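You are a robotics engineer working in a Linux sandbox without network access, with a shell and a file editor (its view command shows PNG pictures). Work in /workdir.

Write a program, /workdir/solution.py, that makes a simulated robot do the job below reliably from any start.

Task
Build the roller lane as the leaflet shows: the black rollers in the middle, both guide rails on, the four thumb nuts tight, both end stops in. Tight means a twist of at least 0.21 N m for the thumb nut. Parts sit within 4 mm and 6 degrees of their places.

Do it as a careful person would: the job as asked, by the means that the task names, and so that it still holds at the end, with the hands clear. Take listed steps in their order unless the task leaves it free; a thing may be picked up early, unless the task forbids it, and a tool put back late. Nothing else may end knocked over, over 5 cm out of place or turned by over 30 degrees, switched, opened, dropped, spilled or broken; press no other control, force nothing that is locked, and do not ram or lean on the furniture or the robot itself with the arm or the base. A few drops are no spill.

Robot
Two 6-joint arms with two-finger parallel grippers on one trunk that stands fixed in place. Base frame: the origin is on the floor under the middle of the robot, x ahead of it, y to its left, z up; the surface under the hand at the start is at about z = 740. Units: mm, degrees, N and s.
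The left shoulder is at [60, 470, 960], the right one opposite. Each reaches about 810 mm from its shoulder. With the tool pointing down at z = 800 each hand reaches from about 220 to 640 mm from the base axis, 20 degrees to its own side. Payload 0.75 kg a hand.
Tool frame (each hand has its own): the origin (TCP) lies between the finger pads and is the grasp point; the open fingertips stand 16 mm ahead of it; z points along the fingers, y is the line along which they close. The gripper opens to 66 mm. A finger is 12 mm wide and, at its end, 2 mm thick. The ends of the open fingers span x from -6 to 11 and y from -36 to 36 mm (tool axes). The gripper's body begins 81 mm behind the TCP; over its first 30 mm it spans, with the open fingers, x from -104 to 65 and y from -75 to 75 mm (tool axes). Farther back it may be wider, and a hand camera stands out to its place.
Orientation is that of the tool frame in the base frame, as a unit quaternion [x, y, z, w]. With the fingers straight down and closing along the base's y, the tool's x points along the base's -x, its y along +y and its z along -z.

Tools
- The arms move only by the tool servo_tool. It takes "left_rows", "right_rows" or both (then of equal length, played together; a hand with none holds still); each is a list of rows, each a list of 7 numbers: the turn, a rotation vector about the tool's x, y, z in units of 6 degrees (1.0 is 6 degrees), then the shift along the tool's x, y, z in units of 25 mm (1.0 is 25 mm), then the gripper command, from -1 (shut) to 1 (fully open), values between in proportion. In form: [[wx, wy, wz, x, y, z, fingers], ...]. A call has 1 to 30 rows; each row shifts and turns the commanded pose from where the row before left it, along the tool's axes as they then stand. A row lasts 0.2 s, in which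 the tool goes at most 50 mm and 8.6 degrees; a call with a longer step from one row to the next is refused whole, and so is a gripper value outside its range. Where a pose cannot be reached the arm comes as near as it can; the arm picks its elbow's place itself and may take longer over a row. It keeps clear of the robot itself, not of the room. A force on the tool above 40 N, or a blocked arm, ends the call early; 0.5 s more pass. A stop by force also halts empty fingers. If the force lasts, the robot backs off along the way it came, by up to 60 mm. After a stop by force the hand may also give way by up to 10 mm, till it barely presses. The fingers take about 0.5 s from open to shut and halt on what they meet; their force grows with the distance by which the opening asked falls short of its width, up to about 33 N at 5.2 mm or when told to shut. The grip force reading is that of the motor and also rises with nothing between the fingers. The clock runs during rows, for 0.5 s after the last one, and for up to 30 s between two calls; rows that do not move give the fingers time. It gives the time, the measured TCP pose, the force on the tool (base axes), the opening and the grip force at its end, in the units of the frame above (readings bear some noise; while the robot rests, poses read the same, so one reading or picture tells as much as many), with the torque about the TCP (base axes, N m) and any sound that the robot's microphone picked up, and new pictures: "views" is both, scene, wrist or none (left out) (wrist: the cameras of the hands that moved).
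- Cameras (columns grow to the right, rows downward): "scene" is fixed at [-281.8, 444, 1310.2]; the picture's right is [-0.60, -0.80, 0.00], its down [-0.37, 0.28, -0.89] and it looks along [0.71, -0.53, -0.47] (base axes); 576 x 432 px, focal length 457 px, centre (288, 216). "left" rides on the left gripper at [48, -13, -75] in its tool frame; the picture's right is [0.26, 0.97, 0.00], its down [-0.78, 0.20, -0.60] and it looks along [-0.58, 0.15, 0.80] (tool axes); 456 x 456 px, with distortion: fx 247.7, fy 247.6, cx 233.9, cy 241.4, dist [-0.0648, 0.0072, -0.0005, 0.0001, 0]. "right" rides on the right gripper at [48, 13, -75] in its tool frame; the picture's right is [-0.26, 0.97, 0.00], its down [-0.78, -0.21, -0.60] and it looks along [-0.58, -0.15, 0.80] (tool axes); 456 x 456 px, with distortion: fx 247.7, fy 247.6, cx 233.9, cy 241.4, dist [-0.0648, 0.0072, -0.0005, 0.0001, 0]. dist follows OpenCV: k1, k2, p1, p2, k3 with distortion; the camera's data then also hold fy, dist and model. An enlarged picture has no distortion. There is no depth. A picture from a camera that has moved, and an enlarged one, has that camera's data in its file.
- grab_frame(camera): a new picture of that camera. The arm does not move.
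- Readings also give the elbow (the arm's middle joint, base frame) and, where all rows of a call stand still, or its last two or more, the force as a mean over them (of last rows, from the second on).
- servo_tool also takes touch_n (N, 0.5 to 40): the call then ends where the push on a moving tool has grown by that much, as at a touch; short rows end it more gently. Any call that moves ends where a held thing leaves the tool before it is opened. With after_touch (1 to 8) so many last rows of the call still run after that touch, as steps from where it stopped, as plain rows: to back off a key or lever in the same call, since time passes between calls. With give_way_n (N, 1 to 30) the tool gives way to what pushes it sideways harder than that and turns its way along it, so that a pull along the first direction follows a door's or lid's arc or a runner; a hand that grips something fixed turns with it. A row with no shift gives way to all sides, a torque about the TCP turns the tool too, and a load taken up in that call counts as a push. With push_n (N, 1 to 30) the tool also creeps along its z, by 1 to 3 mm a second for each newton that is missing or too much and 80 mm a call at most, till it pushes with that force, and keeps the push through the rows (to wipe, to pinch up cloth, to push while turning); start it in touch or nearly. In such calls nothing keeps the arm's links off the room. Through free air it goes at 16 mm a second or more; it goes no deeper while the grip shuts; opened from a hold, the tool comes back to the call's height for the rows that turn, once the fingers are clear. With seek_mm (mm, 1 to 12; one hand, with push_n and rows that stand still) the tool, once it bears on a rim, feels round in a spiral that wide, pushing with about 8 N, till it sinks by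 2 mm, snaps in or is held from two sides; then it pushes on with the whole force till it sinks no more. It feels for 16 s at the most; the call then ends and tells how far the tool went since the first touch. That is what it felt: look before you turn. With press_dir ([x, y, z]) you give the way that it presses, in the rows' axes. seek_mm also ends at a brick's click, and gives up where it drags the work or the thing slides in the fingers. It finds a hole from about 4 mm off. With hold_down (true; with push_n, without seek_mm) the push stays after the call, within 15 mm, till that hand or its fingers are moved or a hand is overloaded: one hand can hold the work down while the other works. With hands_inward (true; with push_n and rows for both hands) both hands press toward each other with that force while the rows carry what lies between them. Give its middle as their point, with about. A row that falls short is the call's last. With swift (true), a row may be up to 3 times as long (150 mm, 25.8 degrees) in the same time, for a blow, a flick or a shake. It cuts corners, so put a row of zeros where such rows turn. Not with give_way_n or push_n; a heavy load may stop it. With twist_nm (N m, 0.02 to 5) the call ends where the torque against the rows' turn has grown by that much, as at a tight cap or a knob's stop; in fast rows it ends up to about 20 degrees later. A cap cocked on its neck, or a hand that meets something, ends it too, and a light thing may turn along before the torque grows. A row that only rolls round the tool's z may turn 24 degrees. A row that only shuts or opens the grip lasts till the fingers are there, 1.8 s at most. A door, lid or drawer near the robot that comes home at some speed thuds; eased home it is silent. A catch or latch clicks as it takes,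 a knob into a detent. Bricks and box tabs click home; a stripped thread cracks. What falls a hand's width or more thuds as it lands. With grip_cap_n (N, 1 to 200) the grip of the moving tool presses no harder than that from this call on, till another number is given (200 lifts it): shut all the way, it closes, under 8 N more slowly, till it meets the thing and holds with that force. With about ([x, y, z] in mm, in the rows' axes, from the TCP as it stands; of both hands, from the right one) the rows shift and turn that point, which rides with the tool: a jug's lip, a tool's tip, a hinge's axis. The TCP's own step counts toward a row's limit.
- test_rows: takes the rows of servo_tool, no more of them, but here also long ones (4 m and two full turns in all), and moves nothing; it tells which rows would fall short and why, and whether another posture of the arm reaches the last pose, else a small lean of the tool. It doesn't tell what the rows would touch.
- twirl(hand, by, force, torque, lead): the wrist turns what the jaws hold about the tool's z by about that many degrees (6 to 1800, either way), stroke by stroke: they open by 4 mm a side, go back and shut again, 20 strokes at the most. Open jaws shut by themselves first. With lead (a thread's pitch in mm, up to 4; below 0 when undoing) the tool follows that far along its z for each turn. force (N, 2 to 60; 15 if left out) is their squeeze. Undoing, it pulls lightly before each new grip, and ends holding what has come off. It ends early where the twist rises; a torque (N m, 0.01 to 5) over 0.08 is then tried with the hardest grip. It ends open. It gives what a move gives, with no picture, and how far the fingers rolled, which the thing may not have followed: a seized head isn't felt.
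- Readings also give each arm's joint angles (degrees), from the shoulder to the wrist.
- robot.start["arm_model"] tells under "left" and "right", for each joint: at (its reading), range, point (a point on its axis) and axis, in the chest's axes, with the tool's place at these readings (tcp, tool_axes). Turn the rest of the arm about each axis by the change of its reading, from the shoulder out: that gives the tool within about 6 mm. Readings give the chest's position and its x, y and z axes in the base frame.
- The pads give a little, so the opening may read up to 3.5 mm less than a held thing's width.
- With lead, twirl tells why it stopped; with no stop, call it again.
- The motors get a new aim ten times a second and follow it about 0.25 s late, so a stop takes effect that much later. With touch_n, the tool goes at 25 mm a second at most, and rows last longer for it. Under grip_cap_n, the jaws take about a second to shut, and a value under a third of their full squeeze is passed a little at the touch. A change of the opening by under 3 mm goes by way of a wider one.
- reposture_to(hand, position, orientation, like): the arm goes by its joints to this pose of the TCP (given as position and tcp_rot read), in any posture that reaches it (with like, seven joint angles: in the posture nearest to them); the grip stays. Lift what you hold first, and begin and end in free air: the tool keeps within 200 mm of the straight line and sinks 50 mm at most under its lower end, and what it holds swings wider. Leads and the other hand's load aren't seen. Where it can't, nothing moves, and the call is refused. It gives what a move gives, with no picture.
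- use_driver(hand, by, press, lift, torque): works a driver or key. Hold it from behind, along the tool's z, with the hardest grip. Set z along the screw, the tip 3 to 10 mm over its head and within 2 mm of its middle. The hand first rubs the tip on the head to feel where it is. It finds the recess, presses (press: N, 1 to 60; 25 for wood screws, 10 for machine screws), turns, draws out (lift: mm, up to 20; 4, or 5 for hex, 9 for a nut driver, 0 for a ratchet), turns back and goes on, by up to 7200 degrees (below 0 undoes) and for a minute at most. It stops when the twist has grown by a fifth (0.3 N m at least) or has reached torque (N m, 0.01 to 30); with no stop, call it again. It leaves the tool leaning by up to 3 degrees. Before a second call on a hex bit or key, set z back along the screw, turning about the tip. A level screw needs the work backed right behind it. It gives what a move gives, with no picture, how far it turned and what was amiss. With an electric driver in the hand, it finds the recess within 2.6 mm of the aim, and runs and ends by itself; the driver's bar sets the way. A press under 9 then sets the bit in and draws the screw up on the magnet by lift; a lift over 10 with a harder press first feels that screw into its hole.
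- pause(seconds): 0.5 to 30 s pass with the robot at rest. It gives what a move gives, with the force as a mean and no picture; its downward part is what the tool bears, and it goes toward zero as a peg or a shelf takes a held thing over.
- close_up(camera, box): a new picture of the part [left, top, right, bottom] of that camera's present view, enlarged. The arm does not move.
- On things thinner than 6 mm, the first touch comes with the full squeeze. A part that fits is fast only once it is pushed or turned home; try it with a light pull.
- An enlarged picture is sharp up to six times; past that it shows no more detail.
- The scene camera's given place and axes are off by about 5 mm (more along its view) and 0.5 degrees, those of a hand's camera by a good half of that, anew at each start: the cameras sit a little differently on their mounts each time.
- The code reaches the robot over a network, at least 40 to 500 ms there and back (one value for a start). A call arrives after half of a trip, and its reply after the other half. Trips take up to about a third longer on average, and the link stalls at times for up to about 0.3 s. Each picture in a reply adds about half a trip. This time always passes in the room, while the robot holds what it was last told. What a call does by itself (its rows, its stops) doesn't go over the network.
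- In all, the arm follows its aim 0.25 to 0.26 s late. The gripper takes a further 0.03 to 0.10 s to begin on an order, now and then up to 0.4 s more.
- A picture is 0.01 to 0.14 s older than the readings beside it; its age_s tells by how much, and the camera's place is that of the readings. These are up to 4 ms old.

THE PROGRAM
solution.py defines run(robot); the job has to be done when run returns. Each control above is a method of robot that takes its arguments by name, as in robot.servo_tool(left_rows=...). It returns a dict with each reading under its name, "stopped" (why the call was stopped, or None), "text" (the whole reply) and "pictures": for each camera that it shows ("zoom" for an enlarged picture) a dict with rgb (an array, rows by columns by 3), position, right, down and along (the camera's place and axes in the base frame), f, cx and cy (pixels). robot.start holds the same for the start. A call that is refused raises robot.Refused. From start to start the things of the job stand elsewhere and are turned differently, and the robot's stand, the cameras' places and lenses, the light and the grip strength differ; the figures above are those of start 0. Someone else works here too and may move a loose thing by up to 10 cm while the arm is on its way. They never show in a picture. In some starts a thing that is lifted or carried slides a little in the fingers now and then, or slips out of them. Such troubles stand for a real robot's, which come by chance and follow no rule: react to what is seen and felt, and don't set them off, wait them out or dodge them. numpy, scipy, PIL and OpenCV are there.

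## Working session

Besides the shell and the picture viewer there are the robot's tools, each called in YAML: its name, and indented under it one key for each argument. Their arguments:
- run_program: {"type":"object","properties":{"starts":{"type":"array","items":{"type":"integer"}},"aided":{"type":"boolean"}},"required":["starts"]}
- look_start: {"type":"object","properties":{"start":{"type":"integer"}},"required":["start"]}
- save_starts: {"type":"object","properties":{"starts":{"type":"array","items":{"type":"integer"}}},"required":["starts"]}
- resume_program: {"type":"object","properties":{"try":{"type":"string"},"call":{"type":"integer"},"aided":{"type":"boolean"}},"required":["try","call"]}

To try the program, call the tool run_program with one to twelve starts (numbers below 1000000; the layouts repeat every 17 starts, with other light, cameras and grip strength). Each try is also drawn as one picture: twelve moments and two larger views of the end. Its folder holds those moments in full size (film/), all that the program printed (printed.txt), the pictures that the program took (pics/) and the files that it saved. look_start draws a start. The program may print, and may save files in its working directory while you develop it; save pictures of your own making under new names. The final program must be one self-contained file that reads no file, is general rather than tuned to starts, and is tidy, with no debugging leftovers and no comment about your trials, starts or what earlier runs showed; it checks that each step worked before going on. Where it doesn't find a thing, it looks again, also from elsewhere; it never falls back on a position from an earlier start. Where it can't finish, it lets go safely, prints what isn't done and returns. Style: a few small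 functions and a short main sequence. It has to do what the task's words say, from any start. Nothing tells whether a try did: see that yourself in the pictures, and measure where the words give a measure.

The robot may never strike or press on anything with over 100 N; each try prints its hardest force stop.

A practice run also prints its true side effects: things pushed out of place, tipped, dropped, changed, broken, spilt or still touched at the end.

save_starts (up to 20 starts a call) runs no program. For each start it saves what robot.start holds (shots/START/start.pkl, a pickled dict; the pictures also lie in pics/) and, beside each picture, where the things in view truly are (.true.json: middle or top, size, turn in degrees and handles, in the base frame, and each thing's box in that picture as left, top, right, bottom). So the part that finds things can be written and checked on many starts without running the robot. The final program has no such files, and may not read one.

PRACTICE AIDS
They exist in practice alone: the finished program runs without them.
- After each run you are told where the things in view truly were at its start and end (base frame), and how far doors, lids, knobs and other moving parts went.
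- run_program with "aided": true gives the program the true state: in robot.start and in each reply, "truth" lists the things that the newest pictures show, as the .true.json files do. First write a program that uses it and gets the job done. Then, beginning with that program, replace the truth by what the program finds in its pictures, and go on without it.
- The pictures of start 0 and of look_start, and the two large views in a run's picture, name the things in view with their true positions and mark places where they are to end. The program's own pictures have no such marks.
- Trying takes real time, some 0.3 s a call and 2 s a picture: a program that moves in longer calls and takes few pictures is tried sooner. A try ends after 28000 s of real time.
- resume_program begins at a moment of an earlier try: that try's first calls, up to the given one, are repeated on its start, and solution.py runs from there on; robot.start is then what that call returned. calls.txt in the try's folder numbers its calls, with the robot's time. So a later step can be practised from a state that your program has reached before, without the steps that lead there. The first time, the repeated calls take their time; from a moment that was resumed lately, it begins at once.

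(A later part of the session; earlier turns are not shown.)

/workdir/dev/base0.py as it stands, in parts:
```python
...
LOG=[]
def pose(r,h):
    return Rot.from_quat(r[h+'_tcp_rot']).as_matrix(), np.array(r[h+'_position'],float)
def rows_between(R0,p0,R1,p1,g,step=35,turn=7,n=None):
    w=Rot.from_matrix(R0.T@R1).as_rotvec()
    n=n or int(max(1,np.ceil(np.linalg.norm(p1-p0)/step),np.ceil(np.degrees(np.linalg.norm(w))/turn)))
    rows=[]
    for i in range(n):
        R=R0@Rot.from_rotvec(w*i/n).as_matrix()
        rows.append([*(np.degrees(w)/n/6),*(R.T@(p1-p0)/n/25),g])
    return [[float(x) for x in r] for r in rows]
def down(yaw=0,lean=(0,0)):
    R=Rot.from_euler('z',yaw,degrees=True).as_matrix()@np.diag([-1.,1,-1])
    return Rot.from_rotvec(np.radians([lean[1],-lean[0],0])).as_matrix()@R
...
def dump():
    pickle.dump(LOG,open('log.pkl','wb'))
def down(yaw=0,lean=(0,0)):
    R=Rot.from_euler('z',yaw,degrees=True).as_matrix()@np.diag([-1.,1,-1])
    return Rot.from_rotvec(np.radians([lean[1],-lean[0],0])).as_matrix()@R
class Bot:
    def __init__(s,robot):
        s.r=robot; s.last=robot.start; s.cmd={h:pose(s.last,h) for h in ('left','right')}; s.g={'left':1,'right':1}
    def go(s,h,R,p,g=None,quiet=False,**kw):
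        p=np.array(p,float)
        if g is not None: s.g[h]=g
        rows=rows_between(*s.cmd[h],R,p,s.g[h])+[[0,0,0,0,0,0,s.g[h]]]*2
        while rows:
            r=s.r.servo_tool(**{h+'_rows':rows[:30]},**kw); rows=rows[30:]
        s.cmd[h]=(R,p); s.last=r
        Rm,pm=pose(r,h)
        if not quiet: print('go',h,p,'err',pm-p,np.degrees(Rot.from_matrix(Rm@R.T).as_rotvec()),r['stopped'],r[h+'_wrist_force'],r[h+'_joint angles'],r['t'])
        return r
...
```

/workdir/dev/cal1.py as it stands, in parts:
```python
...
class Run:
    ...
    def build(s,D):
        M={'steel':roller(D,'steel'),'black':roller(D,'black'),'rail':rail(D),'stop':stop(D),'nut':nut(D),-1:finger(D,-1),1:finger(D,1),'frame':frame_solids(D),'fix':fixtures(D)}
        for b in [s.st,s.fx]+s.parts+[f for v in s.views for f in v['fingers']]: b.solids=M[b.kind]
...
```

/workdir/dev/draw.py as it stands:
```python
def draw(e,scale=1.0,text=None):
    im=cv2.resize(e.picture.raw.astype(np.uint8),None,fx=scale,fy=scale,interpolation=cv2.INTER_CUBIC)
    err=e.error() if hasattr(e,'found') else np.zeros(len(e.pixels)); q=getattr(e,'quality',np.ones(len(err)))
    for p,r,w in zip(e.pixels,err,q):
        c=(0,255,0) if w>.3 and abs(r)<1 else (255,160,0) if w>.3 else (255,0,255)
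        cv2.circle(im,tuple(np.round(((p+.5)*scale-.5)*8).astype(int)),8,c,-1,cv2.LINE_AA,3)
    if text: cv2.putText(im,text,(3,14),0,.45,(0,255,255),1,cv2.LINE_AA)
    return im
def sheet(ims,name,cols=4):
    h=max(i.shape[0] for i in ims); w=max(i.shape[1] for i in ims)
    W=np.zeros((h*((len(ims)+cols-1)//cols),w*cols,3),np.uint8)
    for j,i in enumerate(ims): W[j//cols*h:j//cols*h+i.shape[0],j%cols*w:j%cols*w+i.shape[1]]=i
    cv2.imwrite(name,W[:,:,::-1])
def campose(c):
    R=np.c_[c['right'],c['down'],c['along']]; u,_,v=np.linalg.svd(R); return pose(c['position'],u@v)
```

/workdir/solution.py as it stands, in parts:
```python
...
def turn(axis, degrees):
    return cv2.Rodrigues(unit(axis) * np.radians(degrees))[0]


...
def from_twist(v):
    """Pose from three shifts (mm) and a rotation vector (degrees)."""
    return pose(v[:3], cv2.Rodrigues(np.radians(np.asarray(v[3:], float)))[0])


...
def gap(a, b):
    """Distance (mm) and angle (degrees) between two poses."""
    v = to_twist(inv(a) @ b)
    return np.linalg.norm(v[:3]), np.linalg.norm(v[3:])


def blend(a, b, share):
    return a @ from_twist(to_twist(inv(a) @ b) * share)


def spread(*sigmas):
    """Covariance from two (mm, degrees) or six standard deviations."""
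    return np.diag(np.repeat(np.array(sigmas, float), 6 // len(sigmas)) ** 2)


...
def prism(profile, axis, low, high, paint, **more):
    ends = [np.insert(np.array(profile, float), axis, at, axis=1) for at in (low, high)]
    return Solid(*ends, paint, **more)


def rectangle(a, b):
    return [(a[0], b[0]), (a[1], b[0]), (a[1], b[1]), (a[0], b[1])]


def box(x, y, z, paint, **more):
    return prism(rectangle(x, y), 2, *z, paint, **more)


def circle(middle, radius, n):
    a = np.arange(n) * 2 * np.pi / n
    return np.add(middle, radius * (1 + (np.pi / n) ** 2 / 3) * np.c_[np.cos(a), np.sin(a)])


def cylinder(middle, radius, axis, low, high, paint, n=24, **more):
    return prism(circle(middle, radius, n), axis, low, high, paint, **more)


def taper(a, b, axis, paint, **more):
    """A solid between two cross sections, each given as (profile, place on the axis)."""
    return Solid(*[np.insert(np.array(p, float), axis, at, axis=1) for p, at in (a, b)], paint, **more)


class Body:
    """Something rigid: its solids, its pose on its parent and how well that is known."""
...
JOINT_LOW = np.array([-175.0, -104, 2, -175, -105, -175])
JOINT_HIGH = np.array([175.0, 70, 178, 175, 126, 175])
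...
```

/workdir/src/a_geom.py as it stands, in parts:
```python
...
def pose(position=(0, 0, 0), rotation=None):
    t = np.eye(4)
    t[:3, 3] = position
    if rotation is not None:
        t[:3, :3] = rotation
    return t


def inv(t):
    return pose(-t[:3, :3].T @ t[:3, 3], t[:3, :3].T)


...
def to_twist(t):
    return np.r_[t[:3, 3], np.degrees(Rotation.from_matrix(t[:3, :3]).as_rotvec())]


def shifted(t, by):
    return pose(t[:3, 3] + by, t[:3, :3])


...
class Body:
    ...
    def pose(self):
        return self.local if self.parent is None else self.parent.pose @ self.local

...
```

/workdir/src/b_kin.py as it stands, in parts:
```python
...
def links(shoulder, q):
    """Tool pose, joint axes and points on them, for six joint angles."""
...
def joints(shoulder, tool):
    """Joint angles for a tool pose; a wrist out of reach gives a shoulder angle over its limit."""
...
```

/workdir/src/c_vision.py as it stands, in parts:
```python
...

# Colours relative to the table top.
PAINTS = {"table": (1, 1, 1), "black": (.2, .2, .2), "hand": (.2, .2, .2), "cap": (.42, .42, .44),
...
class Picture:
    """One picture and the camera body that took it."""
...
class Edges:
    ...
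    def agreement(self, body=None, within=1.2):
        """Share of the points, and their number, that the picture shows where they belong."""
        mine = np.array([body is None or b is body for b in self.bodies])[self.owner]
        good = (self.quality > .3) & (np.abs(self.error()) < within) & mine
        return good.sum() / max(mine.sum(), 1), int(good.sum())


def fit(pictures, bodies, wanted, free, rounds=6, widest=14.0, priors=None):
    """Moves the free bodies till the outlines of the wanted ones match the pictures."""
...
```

```bash
cd /workdir && cat > /tmp/fr.py <<'EOF'
import pickle,sys
for f in ('src/a_geom.py','src/b_kin.py'): exec(open('/workdir/'+f).read())
np.set_printoptions(precision=2,suppress=True,linewidth=200)
S=np.array([60,-470,960.])
for run in sys.argv[1:]:
    L=pickle.load(open(run+'/log.pkl','rb'))
    print([ (i,r['stopped']) for i,(t,q,r) in enumerate(L) if r['stopped']][:3])
    d=[]
    for j in range(6):
        seg=L[24*j:24*j+24]
        qc=np.array([q for t,q,r in seg]); qm=np.array([joints(S,pose(r['right_position'],Rotation.from_quat(r['right_tcp_rot']).as_matrix())) for t,q,r in seg]); qr=np.array([np.delete(r['right_joint angles'],2) for t,q,r in seg])
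        d.append(qm-qr)
        q0=qc[-1]
        print(j,'cmd',qc[:,j]-q0[j]); print('  got',(qm[:,j] if j<3 else qr[:,j])-q0[j])
    d=np.vstack(d); print(d.mean(0),d.std(0))
EOF
python3 /tmp/fr.py runs/007_start1 runs/007_start3
```

```text
[(144, 'stopped in row 8 (right hand): the force on the tool passed its limit at 44 N (the readings are from after the stop); the commanded pose is now the measured one')]
0 cmd [ 0.15  0.3   0.45  0.6   0.75  0.9   0.75  0.6   0.45  0.3   0.15  0.   -0.15 -0.3  -0.45 -0.6  -0.75 -0.9  -0.75 -0.6  -0.45 -0.3  -0.15  0.  ]
  got [ 0.44  0.43  0.42  0.5   0.62  0.77  0.77  0.78  0.63  0.57  0.45  0.29  0.11 -0.23 -0.4  -0.44 -0.53 -0.62 -0.69 -0.64 -0.65 -0.46 -0.26 -0.24]
1 cmd [ 0.15  0.3   0.45  0.6   0.75  0.9   0.75  0.6   0.45  0.3   0.15  0.   -0.15 -0.3  -0.45 -0.6  -0.75 -0.9  -0.75 -0.6  -0.45 -0.3  -0.15  0.  ]
  got [-0.24 -0.17 -0.2   0.02  0.01  0.18  0.2   0.2   0.17  0.26  0.26  0.27  0.17  0.2   0.19  0.24  0.18  0.18  0.16  0.1   0.11  0.11  0.07  0.06]
2 cmd [ 0.2  0.4  0.6  0.8  1.   1.2  1.   0.8  0.6  0.4  0.2  0.  -0.2 -0.4 -0.6 -0.8 -1.  -1.2 -1.  -0.8 -0.6 -0.4 -0.2  0. ]
  got [ 0.08  0.11  0.31  0.29  0.36  1.02  1.07  1.1   1.05  0.77  0.43  0.43 -0.    0.   -0.18 -0.49 -0.68 -0.82 -0.96 -0.97 -0.93 -0.5  -0.38 -0.37]
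3 cmd [ 0.4  0.8  1.2  1.6  2.   2.4  2.   1.6  1.2  0.8  0.4  0.  -0.4 -0.8 -1.2 -1.6 -2.  -2.4 -2.  -1.6 -1.2 -0.8 -0.4  0. ]
  got [ 0.3  1.   1.   1.7  1.8  2.4  2.1  2.1  1.7  1.3  0.8  0.4  0.  -0.2 -0.5 -1.2 -1.5 -1.8 -2.  -1.5 -1.3 -0.8 -0.2 -0.2]
4 cmd [ 0.4  0.8  1.2  1.6  2.   2.4  2.   1.6  1.2  0.8  0.4  0.  -0.4 -0.8 -1.2 -1.6 -2.  -2.4 -2.  -1.6 -1.2 -0.8 -0.4  0. ]
  got [ 0.11  0.21  0.81  1.41  1.91  2.31  2.21  2.21  1.51  1.41  0.61  0.51 -0.09 -0.09 -1.09 -1.19 -1.29 -2.09 -2.09 -1.79 -1.39 -0.99 -0.49  0.01]
5 cmd [ 0.4  0.8  1.2  1.6  2.   2.4  2.   1.6  1.2  0.8  0.4  0.  -0.4 -0.8 -1.2 -1.6 -2.  -2.4 -2.  -1.6 -1.2 -0.8 -0.4  0. ]
  got [ 0.04  0.24  1.04  1.24  1.54  1.84  1.84  1.44  1.44  0.94  0.44  0.04 -0.46 -0.96 -1.46 -1.46 -1.96 -2.36 -2.36 -2.06 -1.76 -1.36 -0.96 -0.46]
[-0.01 -0.1   0.13 -0.01 -0.07  0.02] [0.04 0.04 0.06 0.06 0.07 0.08]
[(144, 'stopped in row 8 (right hand): the force on the tool passed its limit at 47 N (the readings are from after the stop); the commanded pose is now the measured one')]
0 cmd [ 0.15  0.3   0.45  0.6   0.75  0.9   0.75  0.6   0.45  0.3   0.15  0.   -0.15 -0.3  -0.45 -0.6  -0.75 -0.9  -0.75 -0.6  -0.45 -0.3  -0.15  0.  ]
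  got [-0.01  0.04  0.22  0.44  0.74  0.92  0.9   0.89  0.79  0.35  0.15  0.06 -0.08 -0.18 -0.27 -0.35 -0.55 -0.82 -0.87 -0.76 -0.68 -0.52 -0.35 -0.22]
1 cmd [ 0.15  0.3   0.45  0.6   0.75  0.9   0.75  0.6   0.45  0.3   0.15  0.   -0.15 -0.3  -0.45 -0.6  -0.75 -0.9  -0.75 -0.6  -0.45 -0.3  -0.15  0.  ]
  got [-0.22 -0.23 -0.22 -0.22  0.03  0.17  0.18  0.18  0.17  0.27  0.27  0.27  0.23  0.23  0.27  0.23  0.21  0.2   0.19  0.13  0.11  0.14  0.11  0.09]
2 cmd [ 0.2  0.4  0.6  0.8  1.   1.2  1.   0.8  0.6  0.4  0.2  0.  -0.2 -0.4 -0.6 -0.8 -1.  -1.2 -1.  -0.8 -0.6 -0.4 -0.2  0. ]
  got [ 0.04 -0.02  0.03  0.4   0.55  0.62  0.64  0.68  0.58  0.52  0.25  0.11 -0.02 -0.52 -0.63 -0.67 -0.72 -0.91 -0.95 -1.03 -0.94 -0.85 -0.88 -0.56]
3 cmd [ 0.4  0.8  1.2  1.6  2.   2.4  2.   1.6  1.2  0.8  0.4  0.  -0.4 -0.8 -1.2 -1.6 -2.  -2.4 -2.  -1.6 -1.2 -0.8 -0.4  0. ]
  got [ 0.1  0.8  0.9  1.5  1.5  2.   2.   1.8  1.4  1.   0.8  0.3 -0.3 -0.4 -0.9 -1.2 -1.7 -2.  -2.2 -2.2 -1.4 -0.9 -0.9 -0.4]
4 cmd [ 0.4  0.8  1.2  1.6  2.   2.4  2.   1.6  1.2  0.8  0.4  0.  -0.4 -0.8 -1.2 -1.6 -2.  -2.4 -2.  -1.6 -1.2 -0.8 -0.4  0. ]
  got [ 0.21  0.61  0.91  1.61  2.11  2.51  2.41  2.31  1.71  1.51  0.71  0.61  0.01 -0.19 -0.99 -1.29 -1.49 -1.69 -2.29 -1.79 -1.29 -0.89 -0.29 -0.19]
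5 cmd [ 0.4  0.8  1.2  1.6  2.   2.4  2.   1.6  1.2  0.8  0.4  0.  -0.4 -0.8 -1.2 -1.6 -2.  -2.4 -2.  -1.6 -1.2 -0.8 -0.4  0. ]
  got [ 0.24  0.44  0.44  1.34  1.54  1.94  2.04  1.64  1.14  0.74  0.24  0.24 -0.26 -0.56 -0.96 -1.46 -1.96 -2.46 -2.46 -2.26 -1.56 -1.06 -0.86 -0.46]
[-0.01 -0.1   0.12  0.   -0.07  0.03] [0.04 0.04 0.06 0.06 0.06 0.06]
```

```bash
cd /workdir && cat src/a_geom.py src/b_kin.py dev/base0.py | sed 's/^def pose(r,h)/def rpose(r,h)/; s/pose(s.last,h)/rpose(s.last,h)/; s/Rm,pm=pose(r,h)/Rm,pm=rpose(r,h)/' > dev/head0.py; cp dev/head0.py solution.py; cat >> solution.py <<'EOF'
def run(robot):
    b=Bot(robot); S=np.array([60,-470,960.]); out=[]
    def goT(Ts,tag):
        rows=[]
        for T in Ts:
            rows+=rows_between(*b.cmd['right'],T[:3,:3],T[:3,3],1); b.cmd['right']=(T[:3,:3],T[:3,3])
        r=robot.servo_tool(right_rows=rows)
        out.append((tag,Ts[-1].copy(),dict(r,pictures=None)))
        return r
    F=lambda q: links(S,q)[0]
    R=down(20,(22,12)); P=np.array([620,-200,900.]); T0=pose(P,R)
    b.go('right',R,P); q0=joints(S,T0); print(q0)
    for j,st,n in ((0,.04,30),(1,.08,36),(2,.06,30),(4,.1,24)):
        for k in range(n):
            q=q0.copy(); q[j]+=k*st; goT([F(q)],f'step{j}')
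        goT([F(q0)],'back')
    for j,amps in ((0,np.linspace(.2,.8,13)),(1,np.linspace(.8,2.2,15)),(2,np.linspace(.3,1.3,13)),(4,np.linspace(.4,1.6,13))):
        q=q0.copy(); q[j]-=3; goT([F(q)],'back'); goT([F(q0)],'back')
        r=out[-1][2]; qm=joints(S,pose(r['right_position'],Rot.from_quat(r['right_tcp_rot']).as_matrix())); qb=q0.copy(); qb[j]=qm[j]
        goT([F(qb)],f'pulse{j}')
        for a in amps:
            q=qb.copy(); q[j]+=a; r=goT([F(q),F(qb)],f'pulse{j}')
            qb[j]=joints(S,pose(r['right_position'],Rot.from_quat(r['right_tcp_rot']).as_matrix()))[j]; goT([F(qb)],'x')
        goT([F(q0)],'back')
    for h,n in ((15,2),(15,5),(15,12),(30,6)):
        for k in range(6):
            goT([shifted(T0,[0,0,h])],'up'); goT([shifted(T0,[0,0,h*(1-(i+1)/n)]) for i in range(n)],f'rep{h}_{n}')
    for k in range(6):
        goT([shifted(T0,np.random.randn(3)*10)],'up')
        Ts=[]
        for i,a in enumerate([1.5,-1.3,1.1,-.95,.8,-.65,.5,-.35,.2,0]): Ts+=[F(q0+a*np.array([.5,1.4,.9,1,1,1]))]*2
        goT(Ts,'dither')
    goT([shifted(T0,[0,0,25])],'up')
    for k in range(25): goT([shifted(T0,[0,0,24-k])],'slow')
    pickle.dump(out,open('log.pkl','wb'))
EOF
cat > /tmp/fr.py <<'EOF'
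import pickle,sys
for f in ('src/a_geom.py','src/b_kin.py'): exec(open('/workdir/'+f).read())
np.set_printoptions(precision=2,suppress=True,linewidth=220)
S=np.array([60,-470,960.])
TP=lambda r: pose(r['right_position'],Rotation.from_quat(r['right_tcp_rot']).as_matrix())
for run in sys.argv[1:]:
    L=pickle.load(open(run+'/log.pkl','rb'))
    print([ (i,r['stopped']) for i,(t,q,r) in enumerate(L) if r['stopped']][:3])
    for tag in dict.fromkeys(t for t,_,_ in L):
        seg=[(T,TP(r)) for t,T,r in L if t==tag]
        if tag[:4]=='step':
            j=int(tag[4]); qc=np.array([joints(S,a)[j] for a,b in seg]); qm=np.array([joints(S,b)[j] for a,b in seg]); print(tag,'lag',qc-qm,'\n    d',np.diff(qm))
        elif tag[:5]=='pulse':
            j=int(tag[5]); qm=np.array([joints(S,b)[j] for a,b in seg]); print(tag,np.diff(qm))
        elif tag[:3] in('rep','dit'):
            e=np.array([b[:3,3]-a[:3,3] for a,b in seg]); w=np.array([to_twist(b@inv(a))[3:] for a,b in seg]); print(tag,e.mean(0),e.std(0),w.mean(0),w.std(0))
        elif tag=='slow': print(np.array([b[:3,3]-a[:3,3] for a,b in seg]).T.round(1))
EOF
```

```text
(no output)
```

run_program:
  starts: [1,3]

```text
start 1: the program ran to its end; ended at 345 s after 335 calls; force stops 0; side effects: none; picture: runs/008_start1/film.png
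truly, at the start (base frame, mm): short steel roller middle [428.0, 285.0, 771.0], turned -180.0 degrees; short rubber roller middle [584.0, 285.0, 771.0], turned -180.0 degrees; short rubber roller middle [662.0, 285.0, 771.0], turned -180.0 degrees; short steel roller middle [506.0, 285.0, 771.0], turned -180.0 degrees; guide rail middle [383.0, -40.0, 758.0], turned -93.0 degrees; guide rail middle [453.0, -74.0, 758.0], turned -87.0 degrees; end stop middle [602.0, -390.0, 786.0], turned 0.0 degrees; end stop middle [658.0, -390.0, 786.0], turned 0.0 degrees; thumb nut middle [384.0, -428.0, 749.0], turned 161.0 degrees; thumb nut middle [401.0, -523.0, 749.0], turned -93.0 degrees; thumb nut middle [373.0, -269.0, 749.0], turned -75.0 degrees; thumb nut middle [454.0, -281.0, 749.0], turned -3.0 degrees
truly, at the end (base frame, mm): short steel roller middle [428.0, 285.0, 771.0], turned -180.0 degrees; short rubber roller middle [584.0, 285.0, 771.0], turned -180.0 degrees; short rubber roller middle [662.0, 285.0, 771.0], turned -180.0 degrees; short steel roller middle [506.0, 285.0, 771.0], turned -180.0 degrees; guide rail middle [383.0, -40.0, 758.0], turned -93.0 degrees; guide rail middle [453.0, -74.0, 758.0], turned -87.0 degrees; end stop middle [602.0, -390.0, 786.0], turned 0.0 degrees; end stop middle [658.0, -390.0, 786.0], turned 0.0 degrees; thumb nut middle [384.0, -428.0, 749.0], turned 161.0 degrees; thumb nut middle [401.0, -523.0, 749.0], turned -93.0 degrees; thumb nut middle [373.0, -269.0, 749.0], turned -75.0 degrees; thumb nut middle [454.0, -281.0, 749.0], turned -3.0 degrees; leaflet middle [857.0, 62.0, 873.0], turned -88.0 degrees
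go right [ 620. -200.  900.] err [-2.8  0.9 -0.6] [ 0.15  0.6  -0.23] None [-10.0, -4.5, 1.1] [25.4, 41.6, 0.0, 60.6, 2.1, 53.4, 4.8] 3.0
[25.29 41.59 60.65  1.77 52.76  4.53]

start 3: the program ran to its end; ended at 399 s after 335 calls; force stops 0; side effects: none; picture: runs/008_start3/film.png
truly, at the start (base frame, mm): short steel roller middle [428.0, 285.0, 771.0], turned 180.0 degrees; short rubber roller middle [584.0, 285.0, 771.0], turned 180.0 degrees; short rubber roller middle [662.0, 285.0, 771.0], turned 180.0 degrees; short steel roller middle [506.0, 285.0, 771.0], turned 180.0 degrees; guide rail middle [375.0, -9.0, 758.0], turned -88.0 degrees; guide rail middle [438.0, -40.0, 758.0], turned -90.0 degrees; end stop middle [602.0, -390.0, 786.0], turned 0.0 degrees; end stop middle [658.0, -390.0, 786.0], turned 0.0 degrees; thumb nut middle [427.0, -429.0, 750.0], turned 72.0 degrees; thumb nut middle [387.0, -487.0, 749.0], turned 6.0 degrees; thumb nut middle [367.0, -393.0, 749.0], turned 129.0 degrees; thumb nut middle [371.0, -229.0, 749.0], turned -174.0 degrees
truly, at the end (base frame, mm): short steel roller middle [428.0, 285.0, 771.0], turned 180.0 degrees; short rubber roller middle [584.0, 285.0, 771.0], turned 180.0 degrees; short rubber roller middle [662.0, 285.0, 771.0], turned 180.0 degrees; short steel roller middle [506.0, 285.0, 771.0], turned 180.0 degrees; guide rail middle [375.0, -9.0, 758.0], turned -88.0 degrees; guide rail middle [438.0, -40.0, 758.0], turned -90.0 degrees; end stop middle [602.0, -390.0, 786.0], turned 0.0 degrees; end stop middle [658.0, -390.0, 786.0], turned 0.0 degrees; thumb nut middle [427.0, -429.0, 750.0], turned 72.0 degrees; thumb nut middle [387.0, -487.0, 749.0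], turned 6.0 degrees; thumb nut middle [367.0, -393.0, 749.0], turned 129.0 degrees; thumb nut middle [371.0, -229.0, 749.0], turned -174.0 degrees; leaflet middle [843.0, -99.0, 873.0], turned -95.0 degrees
go right [ 620. -200.  900.] err [-1.   1.3  1.3] [0.13 0.45 0.  ] None [-13.8, -5.8, -1.5] [25.4, 41.8, 0.0, 60.1, 2.0, 53.5, 4.5] 3.1
[25.29 41.59 60.65  1.77 52.76  4.53]
```

```bash
cd /workdir && python3 /tmp/fr.py runs/008_start1 runs/008_start3
```

```text
[]
step0 lag [-0.1  -0.06 -0.01 -0.03  0.05  0.09  0.13  0.11  0.13  0.16  0.2   0.23  0.23  0.22  0.23  0.22  0.27  0.22  0.27  0.15  0.16  0.18  0.21  0.24  0.26  0.26  0.3   0.33  0.37  0.4 ] 
    d [ 0.01 -0.01  0.05 -0.03  0.    0.    0.06  0.02  0.01  0.01  0.01  0.03  0.05  0.03  0.04 -0.    0.08 -0.    0.16  0.02  0.02  0.01  0.01  0.02  0.04 -0.01  0.01 -0.    0.  ]
step1 lag [-0.34 -0.24 -0.07  0.01  0.07  0.12  0.1   0.09  0.09  0.17  0.17  0.13  0.06 -0.01 -0.22 -0.04 -0.1  -0.01  0.05 -0.16 -0.12 -0.06 -0.   -0.05 -0.06 -0.43 -0.39 -0.32 -0.26 -0.19 -0.32 -0.52 -0.52 -0.44 -0.42 -0.25] 
    d [-0.02 -0.08  0.    0.01  0.03  0.1   0.09  0.08  0.    0.08  0.12  0.16  0.14  0.29 -0.09  0.14 -0.02  0.02  0.3   0.04  0.02  0.02  0.12  0.09  0.46  0.03  0.02  0.02  0.01  0.21  0.27  0.09 -0.    0.05 -0.09]
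step2 lag [1.11 1.13 1.05 1.15 1.11 1.12 1.13 1.27 1.36 1.39 1.52 1.56 1.45 1.21 1.21 1.01 1.03 1.02 1.07 1.08 1.22 1.27 1.3  1.1  1.09 1.31 1.33 1.35 1.36 1.42] 
    d [ 0.05  0.14 -0.04  0.1   0.05  0.05 -0.08 -0.03  0.02 -0.07  0.02  0.16  0.3   0.06  0.26  0.04  0.07  0.    0.05 -0.08  0.01  0.03  0.26  0.07 -0.15  0.04  0.03  0.05  0.  ]
step4 lag [-0.75 -0.56 -0.57 -0.28 -0.29 -0.9  -0.9  -0.64 -0.57 -0.35 -0.29 -0.88 -0.67 -0.6  -0.55 -0.45 -0.73 -0.69 -0.58 -0.5  -1.12 -1.09 -0.84 -0.93] 
    d [-0.09  0.1  -0.19  0.1   0.71  0.11 -0.17  0.03 -0.11  0.04  0.69 -0.12  0.03  0.06 -0.    0.38  0.06 -0.01  0.01  0.73  0.06 -0.15  0.19]
pulse0 [-0.06  0.03  0.04  0.08  0.14  0.05 -0.02  0.05  0.24  0.17  0.09  0.1   0.04]
pulse1 [ 0.77  1.18  1.09  1.31  1.34  1.28  1.35  1.2   1.18  1.48  1.11  0.04  0.05 -0.    0.12]
pulse2 [-0.2  -1.64 -1.71 -1.19 -2.04 -2.48 -1.33 -1.74 -1.88 -2.2  -3.13 -2.49 -3.73]
pulse4 [1.08 1.08 1.49 1.35 0.94 1.17 1.37 1.36 0.97 1.42 1.47 1.43 1.72]
rep15_2 [3.42 2.08 1.23] [0.25 0.15 0.72] [0.12 0.25 0.1 ] [0.05 0.09 0.01]
rep15_5 [ 2.37  1.52 -0.88] [0.85 0.35 1.73] [0.02 0.43 0.09] [0.05 0.11 0.01]
rep15_12 [2.4  1.07 0.92] [0.32 0.21 1.36] [0.02 0.45 0.13] [0.06 0.04 0.05]
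rep30_6 [2.9  0.42 3.52] [0.49 0.29 1.32] [0.04 0.34 0.03] [0.06 0.11 0.05]
dither [ 0.58  1.18 -3.83] [0.68 0.76 1.  ] [-0.25  1.1   0.05] [0.09 0.19 0.09]
[[ -0.3  -0.2   0.1   0.7   0.8   1.2   1.6   1.7   1.9   2.1   2.3   1.8   2.2   2.3   2.2   1.3   1.4   1.4   1.6   1.6   2.    2.6   2.5   2.8   2.6]
 [  1.3   1.3   1.3   1.6   1.6   1.8   1.9   1.9   1.9   2.    2.1   1.7   1.8   1.9   1.8   1.3   1.3   1.2   1.5   1.4   1.5   1.5   1.5   1.6   1.5]
 [-17.  -15.7 -14.4 -12.8 -11.6 -10.   -8.8  -8.8  -7.9  -6.9  -5.8  -6.7  -5.7  -4.7  -3.8  -5.2  -4.6  -3.7  -3.3  -2.5  -1.4  -0.1   0.7   1.4   1.4]]
[]
step0 lag [-0.08 -0.04 -0.02  0.02  0.07  0.09  0.08  0.06  0.04  0.05  0.08  0.11  0.15  0.18  0.21  0.18  0.22  0.27  0.3   0.29  0.21  0.24  0.18  0.22  0.24  0.27  0.3   0.22  0.26  0.33] 
    d [ 0.    0.02  0.01 -0.01  0.01  0.05  0.06  0.06  0.04  0.    0.01  0.    0.01  0.01  0.07  0.   -0.01  0.    0.06  0.12  0.01  0.09  0.    0.03  0.    0.01  0.12 -0.   -0.02]
step1 lag [-0.54 -0.44 -0.34 -0.28 -0.19 -0.15 -0.09 -0.1  -0.07 -0.03  0.08 -0.    0.06  0.03  0.07  0.12  0.11 -0.01  0.03  0.11 -0.15 -0.27 -0.25 -0.19 -0.17 -0.15 -0.18 -0.41 -0.36 -0.36 -0.35 -0.33 -0.26 -0.27 -0.6  -0.67] 
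    d [-0.02 -0.02  0.02 -0.01  0.04  0.02  0.09  0.04  0.04 -0.03  0.16  0.02  0.11  0.03  0.03  0.08  0.21  0.04 -0.01  0.34  0.2   0.06  0.02  0.06  0.06  0.1   0.31  0.03  0.09  0.07  0.06  0.01  0.09  0.42  0.14]
step2 lag [1.68 1.77 1.87 1.88 1.88 1.75 1.86 1.92 1.52 1.52 1.43 1.43 1.33 1.52 1.74 1.72 1.61 1.68 1.56 1.68 1.17 1.2  1.25 1.4  1.37 1.51 1.58 1.71 1.29 1.24] 
    d [-0.03 -0.04  0.05  0.06  0.19 -0.06 -0.    0.47  0.05  0.16  0.05  0.16 -0.13 -0.15  0.08  0.17 -0.01  0.18 -0.06  0.56  0.03  0.01 -0.09  0.09 -0.08 -0.01 -0.08  0.48  0.11]
step4 lag [-0.82 -0.56 -0.58 -0.52 -1.08 -1.08 -1.03 -0.87 -0.68 -0.65 -0.65 -1.14 -1.11 -1.   -0.93 -0.66 -0.99 -0.96 -0.7  -1.06 -0.82 -1.12 -1.12 -1.06] 
    d [-0.17  0.12  0.04  0.65  0.11  0.05 -0.06 -0.1   0.08  0.1   0.58  0.07 -0.01  0.03 -0.17  0.43  0.07 -0.16  0.45 -0.14  0.41  0.1   0.04]
pulse0 [ 0.01  0.11  0.13  0.2  -0.    0.14  0.05  0.21  0.2   0.14  0.05  0.12  0.26]
pulse1 [0.65 0.79 1.18 1.09 1.21 0.92 1.17 1.36 1.2  1.47 1.3  0.56 0.48 0.02 0.02]
pulse2 [ 0.17 -1.75 -1.63 -2.42 -2.6  -2.78 -2.9  -3.07 -2.7  -3.39 -4.11 -6.39 -8.21]
pulse4 [0.56 0.67 0.84 0.82 1.16 0.75 1.06 0.95 0.53 1.   1.17 1.   0.89]
rep15_2 [-14.2   -6.88 -25.47] [0.87 0.4  1.9 ] [-1.84  3.75  0.13] [0.09 0.15 0.04]
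rep15_5 [-14.87  -6.95 -26.75] [0.48 0.21 1.13] [-1.93  3.86  0.17] [0.02 0.08 0.01]
rep15_12 [-15.    -7.52 -25.6 ] [0.42 0.35 1.09] [-1.99  3.88  0.14] [0.06 0.01 0.04]
rep30_6 [-14.38  -8.22 -23.08] [0.37 0.17 0.87] [-1.95  3.86  0.05] [0.06 0.07 0.01]
dither [-17.35  -8.17 -31.08] [0.86 0.56 2.24] [-2.2   4.64  0.22] [0.18 0.25 0.11]
[[-18.4 -18.2 -18.  -16.7 -16.7 -16.3 -15.8 -15.5 -15.4 -15.2 -14.8 -14.7 -14.5 -15.7 -15.8 -15.5 -15.5 -15.4 -15.5 -15.3 -15.  -14.6 -15.3 -15.7 -15.6]
 [ -7.5  -7.4  -7.4  -6.6  -6.7  -6.5  -6.3  -6.2  -6.2  -6.4  -6.3  -6.3  -6.3  -6.9  -7.   -6.9  -6.4  -6.4  -6.9  -6.9  -6.8  -6.6  -6.9  -7.1  -7.1]
 [-41.7 -40.  -38.6 -36.9 -35.8 -34.6 -33.8 -32.7 -31.7 -31.  -30.5 -29.6 -28.7 -30.2 -29.4 -28.4 -28.5 -28.  -27.2 -26.5 -25.5 -24.8 -24.9 -26.  -25.2]]
```

```bash
cd /workdir && cat > src/b_model.py <<'EOF'


# ---------------------------------------------------------------- the parts (mm)
# Lane axes: origin on the table under the middle of the frame, x across the lane, y along it.

TABLE_Z = 740.0
BAR_X, BAR_TOP, STUD_Y, STUD_TOP = 90.0, 60.0, 150.0, 80.0
NOTCHES, AXLE_Z = (-112.5, -37.5, 37.5, 112.5), 54.5
SLOT_Y, STOP_Z = 190.0, 12.5
RACK_X, RACK_Y, RACK_Z = (-167.0, -89.0, -11.0, 67.0), 335.0, 31.0
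HOLDER_X, HOLDER_Y, HOLDER_Z = (7.0, 63.0), -340.0, 5.0
TRAY, TRAY_HALF, TRAY_Z = (-125.0, -310.0), 60.0, 5.0
ROLLER_RADIUS, RAIL_FOOT, FIN_TOP, FIN_END, STOP_TOP = 24.9, 3.2, 35.0, 107.2, 80.0
NUT_RADIUS, NUT_TOP, PITCH = 13.5, 18.0, 1.25
FINGERTIP = 16.5


def frame_solids():
    cuts = [(-SLOT_Y, 2.9)] + [(y, 4.8) for y in NOTCHES] + [(SLOT_Y, 2.9)]
    teeth = np.reshape([-204.8] + [y + s * half for y, half in cuts for s in (-1, 1)] + [204.8], (-1, 2))
    solids = []
    for side in (-1, 1):
        x, top = (side * BAR_X - 12.85, side * BAR_X + 12.85), BAR_TOP - .1
        solids += [box(x, (-204.8, 204.8), (.4, 38), "black"), box(x, (-187.1, 187.1), (38, 50.5), "black"),
                   box((-77, 77), (side * 149.5 - 19.5, side * 149.5 + 19.5), (0, 6), "steel")]
        for k, (a, b) in enumerate(teeth):
            foot, ca, cb = 38 if k in (0, 6) else 50.5, .3 if k == 0 else 2, .3 if k == 6 else 2
            profile = [(a, foot), (b, foot), (b, top - cb), (b - cb, top), (a + ca, top), (a, top - ca)]
            solids.append(prism(profile, 0, *x, "black"))
        solids += [cylinder((side * BAR_X, y), 3.9, 2, top, STUD_TOP - .3, "steel", 12) for y in (-STUD_Y, STUD_Y)]
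    return solids


def stand_solids():
    """The nut tray, the holder of the end stops and the roller rack."""
    both = np.array([-1, 1])
    solids = [box(TRAY[0] + TRAY_HALF * both, TRAY[1] + TRAY_HALF * both, (.3, TRAY_Z), "grey"),
              box(np.mean(HOLDER_X) + 44.7 * both, HOLDER_Y + 84.8 * both, (.3, 4.4), "grey")]
    solids += [box(x + s * 5.5 + 2.5 * both, HOLDER_Y + 60 * both, (4, 20), "cap", sharp=False)
               for x in HOLDER_X for s in both]
    return solids + [box((RACK_X[0] - 32, RACK_X[-1] + 32), RACK_Y + s * 50 + 8 * both, (0, 10), "cap", sharp=False)
                     for s in both]


def roller_solids(paint):
    solids = [cylinder((0, 0), ROLLER_RADIUS, 0, -70.2, 70.2, paint, 32), cylinder((0, 0), 4, 0, -91, 91, "steel", 12)]
    for s in (-1, 1):
        solids += [taper((circle((0, 0), ROLLER_RADIUS, 32), s * 70.2), (circle((0, 0), 24, 32), s * 73), 0, "cap"),
                   cylinder((0, 0), 9, 0, s * 73, s * 74, "steel", 12, sharp=False)]
    return solids


def rail_solids():
    holes = [cylinder((y, 0), 4.7, 2, 0, RAIL_FOOT, "blue", 16) for y in (-STUD_Y, STUD_Y)]
    return [box((-165, 165), (-12, 12), (0, RAIL_FOOT), "blue", holes=holes),
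            box((-FIN_END, FIN_END), (-2.5, 2.5), (RAIL_FOOT, FIN_TOP), "blue")]


def stop_solids():
    plate = [(-88.5, 25.5), (88.5, 25.5), (88.5, STOP_TOP - 4), (84.5, STOP_TOP), (-84.5, STOP_TOP), (-88.5, STOP_TOP - 4)]
    return [prism(plate, 1, -2, 2, "yellow"), box((-75, 75), (-2, 2), (0, 25.5), "yellow")]


def nut_solids():
    return [cylinder((0, 0), NUT_RADIUS, 2, 5.3, NUT_TOP, "red"), cylinder((0, 0), 8, 2, 0, 5.3, "brass", 12, sharp=False)]


def finger_solids(side):
    section = lambda x, y, z: (rectangle(x, side * np.array(y)), z)
    tip, middle = section((-3.7, 6.4), (0, 1.6), FINGERTIP), section((-17.9, 15.1), (3.8, 19.4), -25.6)
    return [taper(tip, middle, 2, "hand"), taper(middle, section((-32, 21), (4.5, 26), -46), 2, "hand", sharp=False),
            box((-37, 27), (side * 4, side * 27), (-62, -44), "hand", sharp=False),
            box((-30, 19), (side * 4, side * 27), (-81, -62), "hand", sharp=False)]


def palm_solids():
    """The slide, the motor and the two camera mounts of a gripper."""
    return [box((-37, 26), (-75, 75), (-104, -81), "hand", sharp=False),
            box((-45, 26), (-30, 30), (-215, -104), "hand", sharp=False),
            prism([(-45, -135), (-82, -140), (-118, -120), (-110, -95), (-45, -115)], 1, -28, 28, "hand", sharp=False),
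            box((26, 66), (-24, 24), (-100, -77), "hand", sharp=False)]


SHAPES = {"steel": roller_solids("steel"), "black": roller_solids("black"), "rail": rail_solids(),
          "stop": stop_solids(), "nut": nut_solids()}
EOF
sed -i 's/^# Colours relative to the table top./PIXEL_MIDDLE, EDGE_NOISE = .5, 1.0\n# Colours relative to the table top./' src/c_vision.py
cat > src/d_arm.py <<'EOF'


# ---------------------------------------------------------------- the arms

OPEN = 66.0


def camera_pose(data):
    u, _, v = np.linalg.svd(np.c_[data["right"], data["down"], data["along"]])
    return pose(data["position"], u @ v)


class Slack:
    """Learns from pictures how far a tool truly lies from where its motors read it."""

    # Joint zeros, sag under weight, gear errors, the place of the shoulder, and what drifts as the arm moves.
    SIGMA = np.r_[[1.0, 1.5, 2, 3, 3, 3], [.3] * 4, [.2] * 12, [3, 3, 3, .3, .3, .3], [.12, .12, .15, .3, .3, .3], [.5] * 3]
    DRIFT = slice(28, 37)

    def __init__(self, shoulder):
        self.shoulder, self.at = shoulder, None
        self.mean, self.cov = np.zeros(len(self.SIGMA)), np.diag(self.SIGMA ** 2)

    def features(self, read):
        q = joints(self.shoulder, read)
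        q[1] = min(q[1], 80)
        tool, axes, points = links(self.shoulder, q)
        p, back = read[:3, 3], read[:3, :3].T
        per_joint = np.vstack([back @ np.radians(np.cross(axes, p - points)).T, back @ axes.T])
        weight = np.cross(p - 110 * read[:3, 2] - points, -Z)
        sag = (axes * weight).sum(1)[1:5] / [300, 200, 100, 100]
        base = np.block([[back, back @ np.radians(np.cross(np.eye(3), p - [450, 0, TABLE_Z])).T], [0 * back, back]])
        q = np.radians(q)
        return np.hstack([per_joint, per_joint[:, 1:5] * sag, per_joint * np.sin(q), per_joint * np.cos(q),
                          base, per_joint, np.eye(6)[:, :3]])

    def moved(self, read):
        """Lets the local part of what was learnt fade with the way gone."""
        if self.at is not None:
            far, turned = gap(self.at, read)
            keep = np.ones(len(self.mean))
            keep[self.DRIFT] = np.exp(-far / 150 - turned / 40)
            self.mean = self.mean * keep
            self.cov = self.cov * np.outer(keep, keep) + np.diag((1 - keep ** 2) * self.SIGMA ** 2)
        self.at = read

    def true(self, read):
        return read @ from_twist(self.features(read) @ self.mean)

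    def read(self, true):
        read = true
        for _ in range(3):
            read = true @ inv(from_twist(self.features(read) @ self.mean))
        return read

    def doubt(self, read):
        f = self.features(read)
        return f @ self.cov @ f.T + spread(.15, .05)

    def learn(self, read, seen, seen_cov):
        f, doubt = self.features(read), self.doubt(read)
        gain = self.cov @ f.T @ np.linalg.inv(doubt)
        self.mean = self.mean + gain @ (to_twist(inv(read) @ seen) - f @ self.mean)
        self.cov = self.cov - gain @ (doubt - seen_cov) @ gain.T


class Arm:
    """One arm with its gripper and camera. Poses are true ones unless they are called read or command."""

    def __init__(self, cell, name):
        self.cell, self.name, self.side = cell, name, 1 if name == "left" else -1
        start = cell.robot.start
        self.shoulder = np.add(start["chest position"], start["arm_model"][name]["point"][1])
        self.slack = Slack(self.shoulder)
        self.tool = Body(palm_solids())
        self.fingers = [Body(finger_solids(s), parent=self.tool) for s in (-1, 1)]
        self.note(start)
        self.command, self.width, self.held = self.read, OPEN, None
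        self.camera = Body(local=inv(self.read) @ camera_pose(start["pictures"][name]), parent=self.tool,
                           cov=spread(2, 2, 3, .35, .35, .35))

    def note(self, reply):
        """Takes in the readings of a reply."""
        get = lambda key: reply[f"{self.name}_{key}"]
        self.read = pose(get("position"), Rotation.from_quat(get("tcp_rot")).as_matrix())
        self.opening, self.force, self.torque = get("opening"), np.array(get("wrist_force")), np.array(get("ft_torque"))
        self.slack.moved(self.read)
        self.tool.local, self.tool.cov = self.slack.true(self.read), self.slack.doubt(self.read)
        for side, finger in zip((-1, 1), self.fingers):
            finger.local = pose([0, side * self.opening / 2, 0])

    @property
    def pose(self):
        return self.tool.local

    def rows(self, command, width, step=40.0, swing=8.0):
        """The rows that take the commanded pose straight to another one."""
        far, turned = gap(self.command, command)
        n = int(max(np.ceil(far / step), np.ceil(turned / swing), 1))
        start, rows = self.command, []
        for k in range(n):
            ahead = blend(start, command, (k + 1) / n)
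            v = to_twist(inv(self.command) @ ahead)
            rows.append((ahead, [*map(float, v[3:] / 6), *map(float, v[:3] / 25), float(np.clip(width / 33 - 1, -1, 1))]))
            self.command = ahead
        return rows

    def play(self, commands, step=40.0, swing=8.0, **options):
        """Runs through commanded poses, or (pose, opening) pairs. Tells why it was stopped, if it was."""
        rows = []
        for item in commands:
            command, self.width = item if isinstance(item, tuple) else (item, self.width)
            rows += self.rows(command, self.width, step, swing)
        for k in range(0, len(rows), 30):
            reply = self.cell.call("servo_tool", **{f"{self.name}_rows": [r for _, r in rows[k:k + 30]]}, **options)
            if reply["stopped"]:
                self.command = self.read
                return reply["stopped"]
        return None

    def set_fingers(self, width, **options):
        return self.play([(self.command, width)] * 2, **options)

    def route(self, goal):
        """Commanded poses along a straight line in the joints to a true pose."""
        a, b = joints(self.shoulder, self.command), joints(self.shoulder, self.slack.read(goal))
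        a, b = a.clip(JOINT_LOW + .5, JOINT_HIGH - .5), b.clip(JOINT_LOW + .5, JOINT_HIGH - .5)
        probe = [links(self.shoulder, a + (b - a) * s)[0] for s in np.linspace(0, 1, 9)]
        far, turned = np.max([gap(p, q) for p, q in zip(probe, probe[1:])], axis=0) * 8
        n = int(max(far / 30, turned / 6.5)) + 2
        shares = np.r_[0, np.cumsum(np.minimum(np.minimum(np.arange(n + 2) + 1, n + 2 - np.arange(n + 2)), 3))]
        return [links(self.shoulder, a + (b - a) * s)[0] for s in shares[1:] / shares[-1]]

    def go(self, goal):
        return self.play(self.route(goal))
EOF
cat > src/e_cell.py <<'EOF'


# ---------------------------------------------------------------- the work place

class Cell:
    """The robot, and what it knows of the things on the table."""

    def __init__(self, robot):
        self.robot = robot
        self.frame = Body(frame_solids(), pose([520, 0, TABLE_Z]), cov=spread(15, 15, 3, .1, .1, 1.5))
        self.stands = Body(stand_solids(), parent=self.frame)
        self.parts = []
        self.arms = self.left, self.right = Arm(self, "left"), Arm(self, "right")
        self.scene_camera = Body(local=camera_pose(robot.start["pictures"]["scene"]), cov=spread(5, 5, 8, .5, .5, .5))

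    def call(self, tool, **arguments):
        reply = getattr(self.robot, tool)(**arguments)
        if "left_position" in reply:
            for arm in self.arms:
                arm.note(reply)
        return reply

    def bodies(self, viewer=None):
        hands = [b for arm in self.arms for b in arm.fingers + [arm.tool] * (arm is not viewer)]
        return [self.frame, self.stands] + self.parts + hands

    def picture(self, arm=None):
        name = arm.name if arm else "scene"
        reply = self.call("grab_frame", camera=name)
        return Picture(reply["pictures"][name], arm.camera if arm else self.scene_camera)

    def add(self, kind, where, cov):
        self.parts.append(Body(SHAPES[kind], self.frame.pose @ where, None, cov, kind))
        return self.parts[-1]
EOF
cat > dev/tools.py <<'EOF'

import pickle, time, os
np.set_printoptions(precision=2, suppress=True, linewidth=170)
LOG=[]
def dump(): pickle.dump(LOG,open('log.pkl','wb'))
def down(yaw=0,lean=(0,0)):
    return Rotation.from_rotvec(np.radians([lean[1],-lean[0],0])).as_matrix()@turn(Z,yaw)@np.diag([-1.,1,-1])
def from_truth(cell,truth):
    r1=min((t for t in truth if 'roller' in t['name']),key=lambda t:t['centre'][0])['centre']
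    cell.frame.local=pose([r1[0]+167,r1[1]-335,740.])
    for t in truth:
        c=np.array(t['centre']); R=turn(Z,t['yaw']); n=t['name']
        if 'roller' in n: k,T=('steel' if 'steel' in n else 'black'),pose(c,turn(Z,90))
        elif 'rail' in n: k,T='rail',pose(c-[0,0,18],R)
        elif 'stop' in n: k,T='stop',pose(c-[0,0,41],turn(Z,90))
        elif 'nut' in n: k,T='nut',pose(c-[0,0,9],R)
        else: continue
        cell.add(k,inv(cell.frame.pose)@T,spread(.5,.5,.3,.05,.05,.4))
EOF
cat dev/draw.py >> dev/tools.py
cat > build.sh <<'EOF'
#!/bin/bash
# usage: build.sh [extra files]  -> solution.py
cd /workdir; cat src/*.py "$@" > solution.py; python3 -m py_compile solution.py
EOF
chmod +x build.sh
cat > dev/x_err.py <<'EOF'
def run(robot):
    cell=Cell(robot); from_truth(cell,robot.start['truth']); C=cell.frame.position
    def look(arm,tag,calib=False):
        p=cell.picture(arm); B=cell.bodies(arm); pred=arm.tool.local.copy()
        if calib:
            e,c=fit([p],B,arm.fingers,[arm.camera],rounds=6,widest=14); arm.camera.cov=c[0]+spread(.3,.05); print('mount',arm.camera.local[:3,3],e[0].agreement(),np.sqrt(np.diag(c[0])))
        e,c=fit([p],B,[cell.frame,cell.stands]+[b for b in cell.parts if b.kind!='nut'],[arm.tool],rounds=8,widest=30)
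        print(tag,arm.name,'dev',to_twist(inv(pred)@arm.tool.local),'sd',np.sqrt(np.diag(c[0])),'%.2f %d'%e[0].agreement())
        LOG.append(dict(tag=tag,arm=arm.name,read=arm.read.copy(),cmd=arm.command.copy(),seen=arm.tool.local.copy(),cov=c[0],agree=e[0].agreement(),mount=arm.camera.local.copy(),raw=p.raw.astype(np.uint8),op=arm.opening))
        arm.slack.learn(arm.read,arm.tool.local,c[0])
    rng=np.random.default_rng(1)
    cell.left.go(pose([330,400,1000],down(0)))
    for arm in (cell.right,):
        s=arm.side
        arm.go(pose(C+[-120,s*140,220],down(-s*20))); look(arm,'first',True)
        arm.set_fingers(25); look(arm,'first',True); arm.set_fingers(66); look(arm,'first',True)
        T=pose(C+[-40,s*150,190],down(-s*30)); arm.go(T)
        q0=joints(arm.shoulder,arm.command)
        for j,a in ((0,1.5),(1,2.5),(2,2),(3,3),(4,3),(5,3)):
            for k in (1,0,-1,0):
                q=q0.copy(); q[j]+=k*a; arm.play([links(arm.shoulder,q)[0]]*2); look(arm,f'j{j}_{k}')
        for a in (-90,-45,45,90,135):
            arm.go(T@pose(rotation=turn(Z,a))); look(arm,f'roll{a}')
        n=0
        while n<26:
            R=down(rng.uniform(-20,140),(rng.uniform(-10,40),rng.uniform(-20,45))); P=C+[rng.uniform(-170,20),rng.uniform(-260,0),rng.uniform(160,230)]
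            T=pose(P,R); q=joints(arm.shoulder,T)
            if (q>JOINT_HIGH-6).any() or (q<JOINT_LOW+6).any() or q[4]<20: continue
            d=P+R[:,2]*(P[2]-770)/-R[2,2]-C
            if abs(d[0])>110 or abs(d[1])>200: continue
            n+=1; print(arm.go(T),end=' '); look(arm,'rand')
    dump()
EOF
./build.sh dev/tools.py dev/x_err.py
```

```text
(no output)
```

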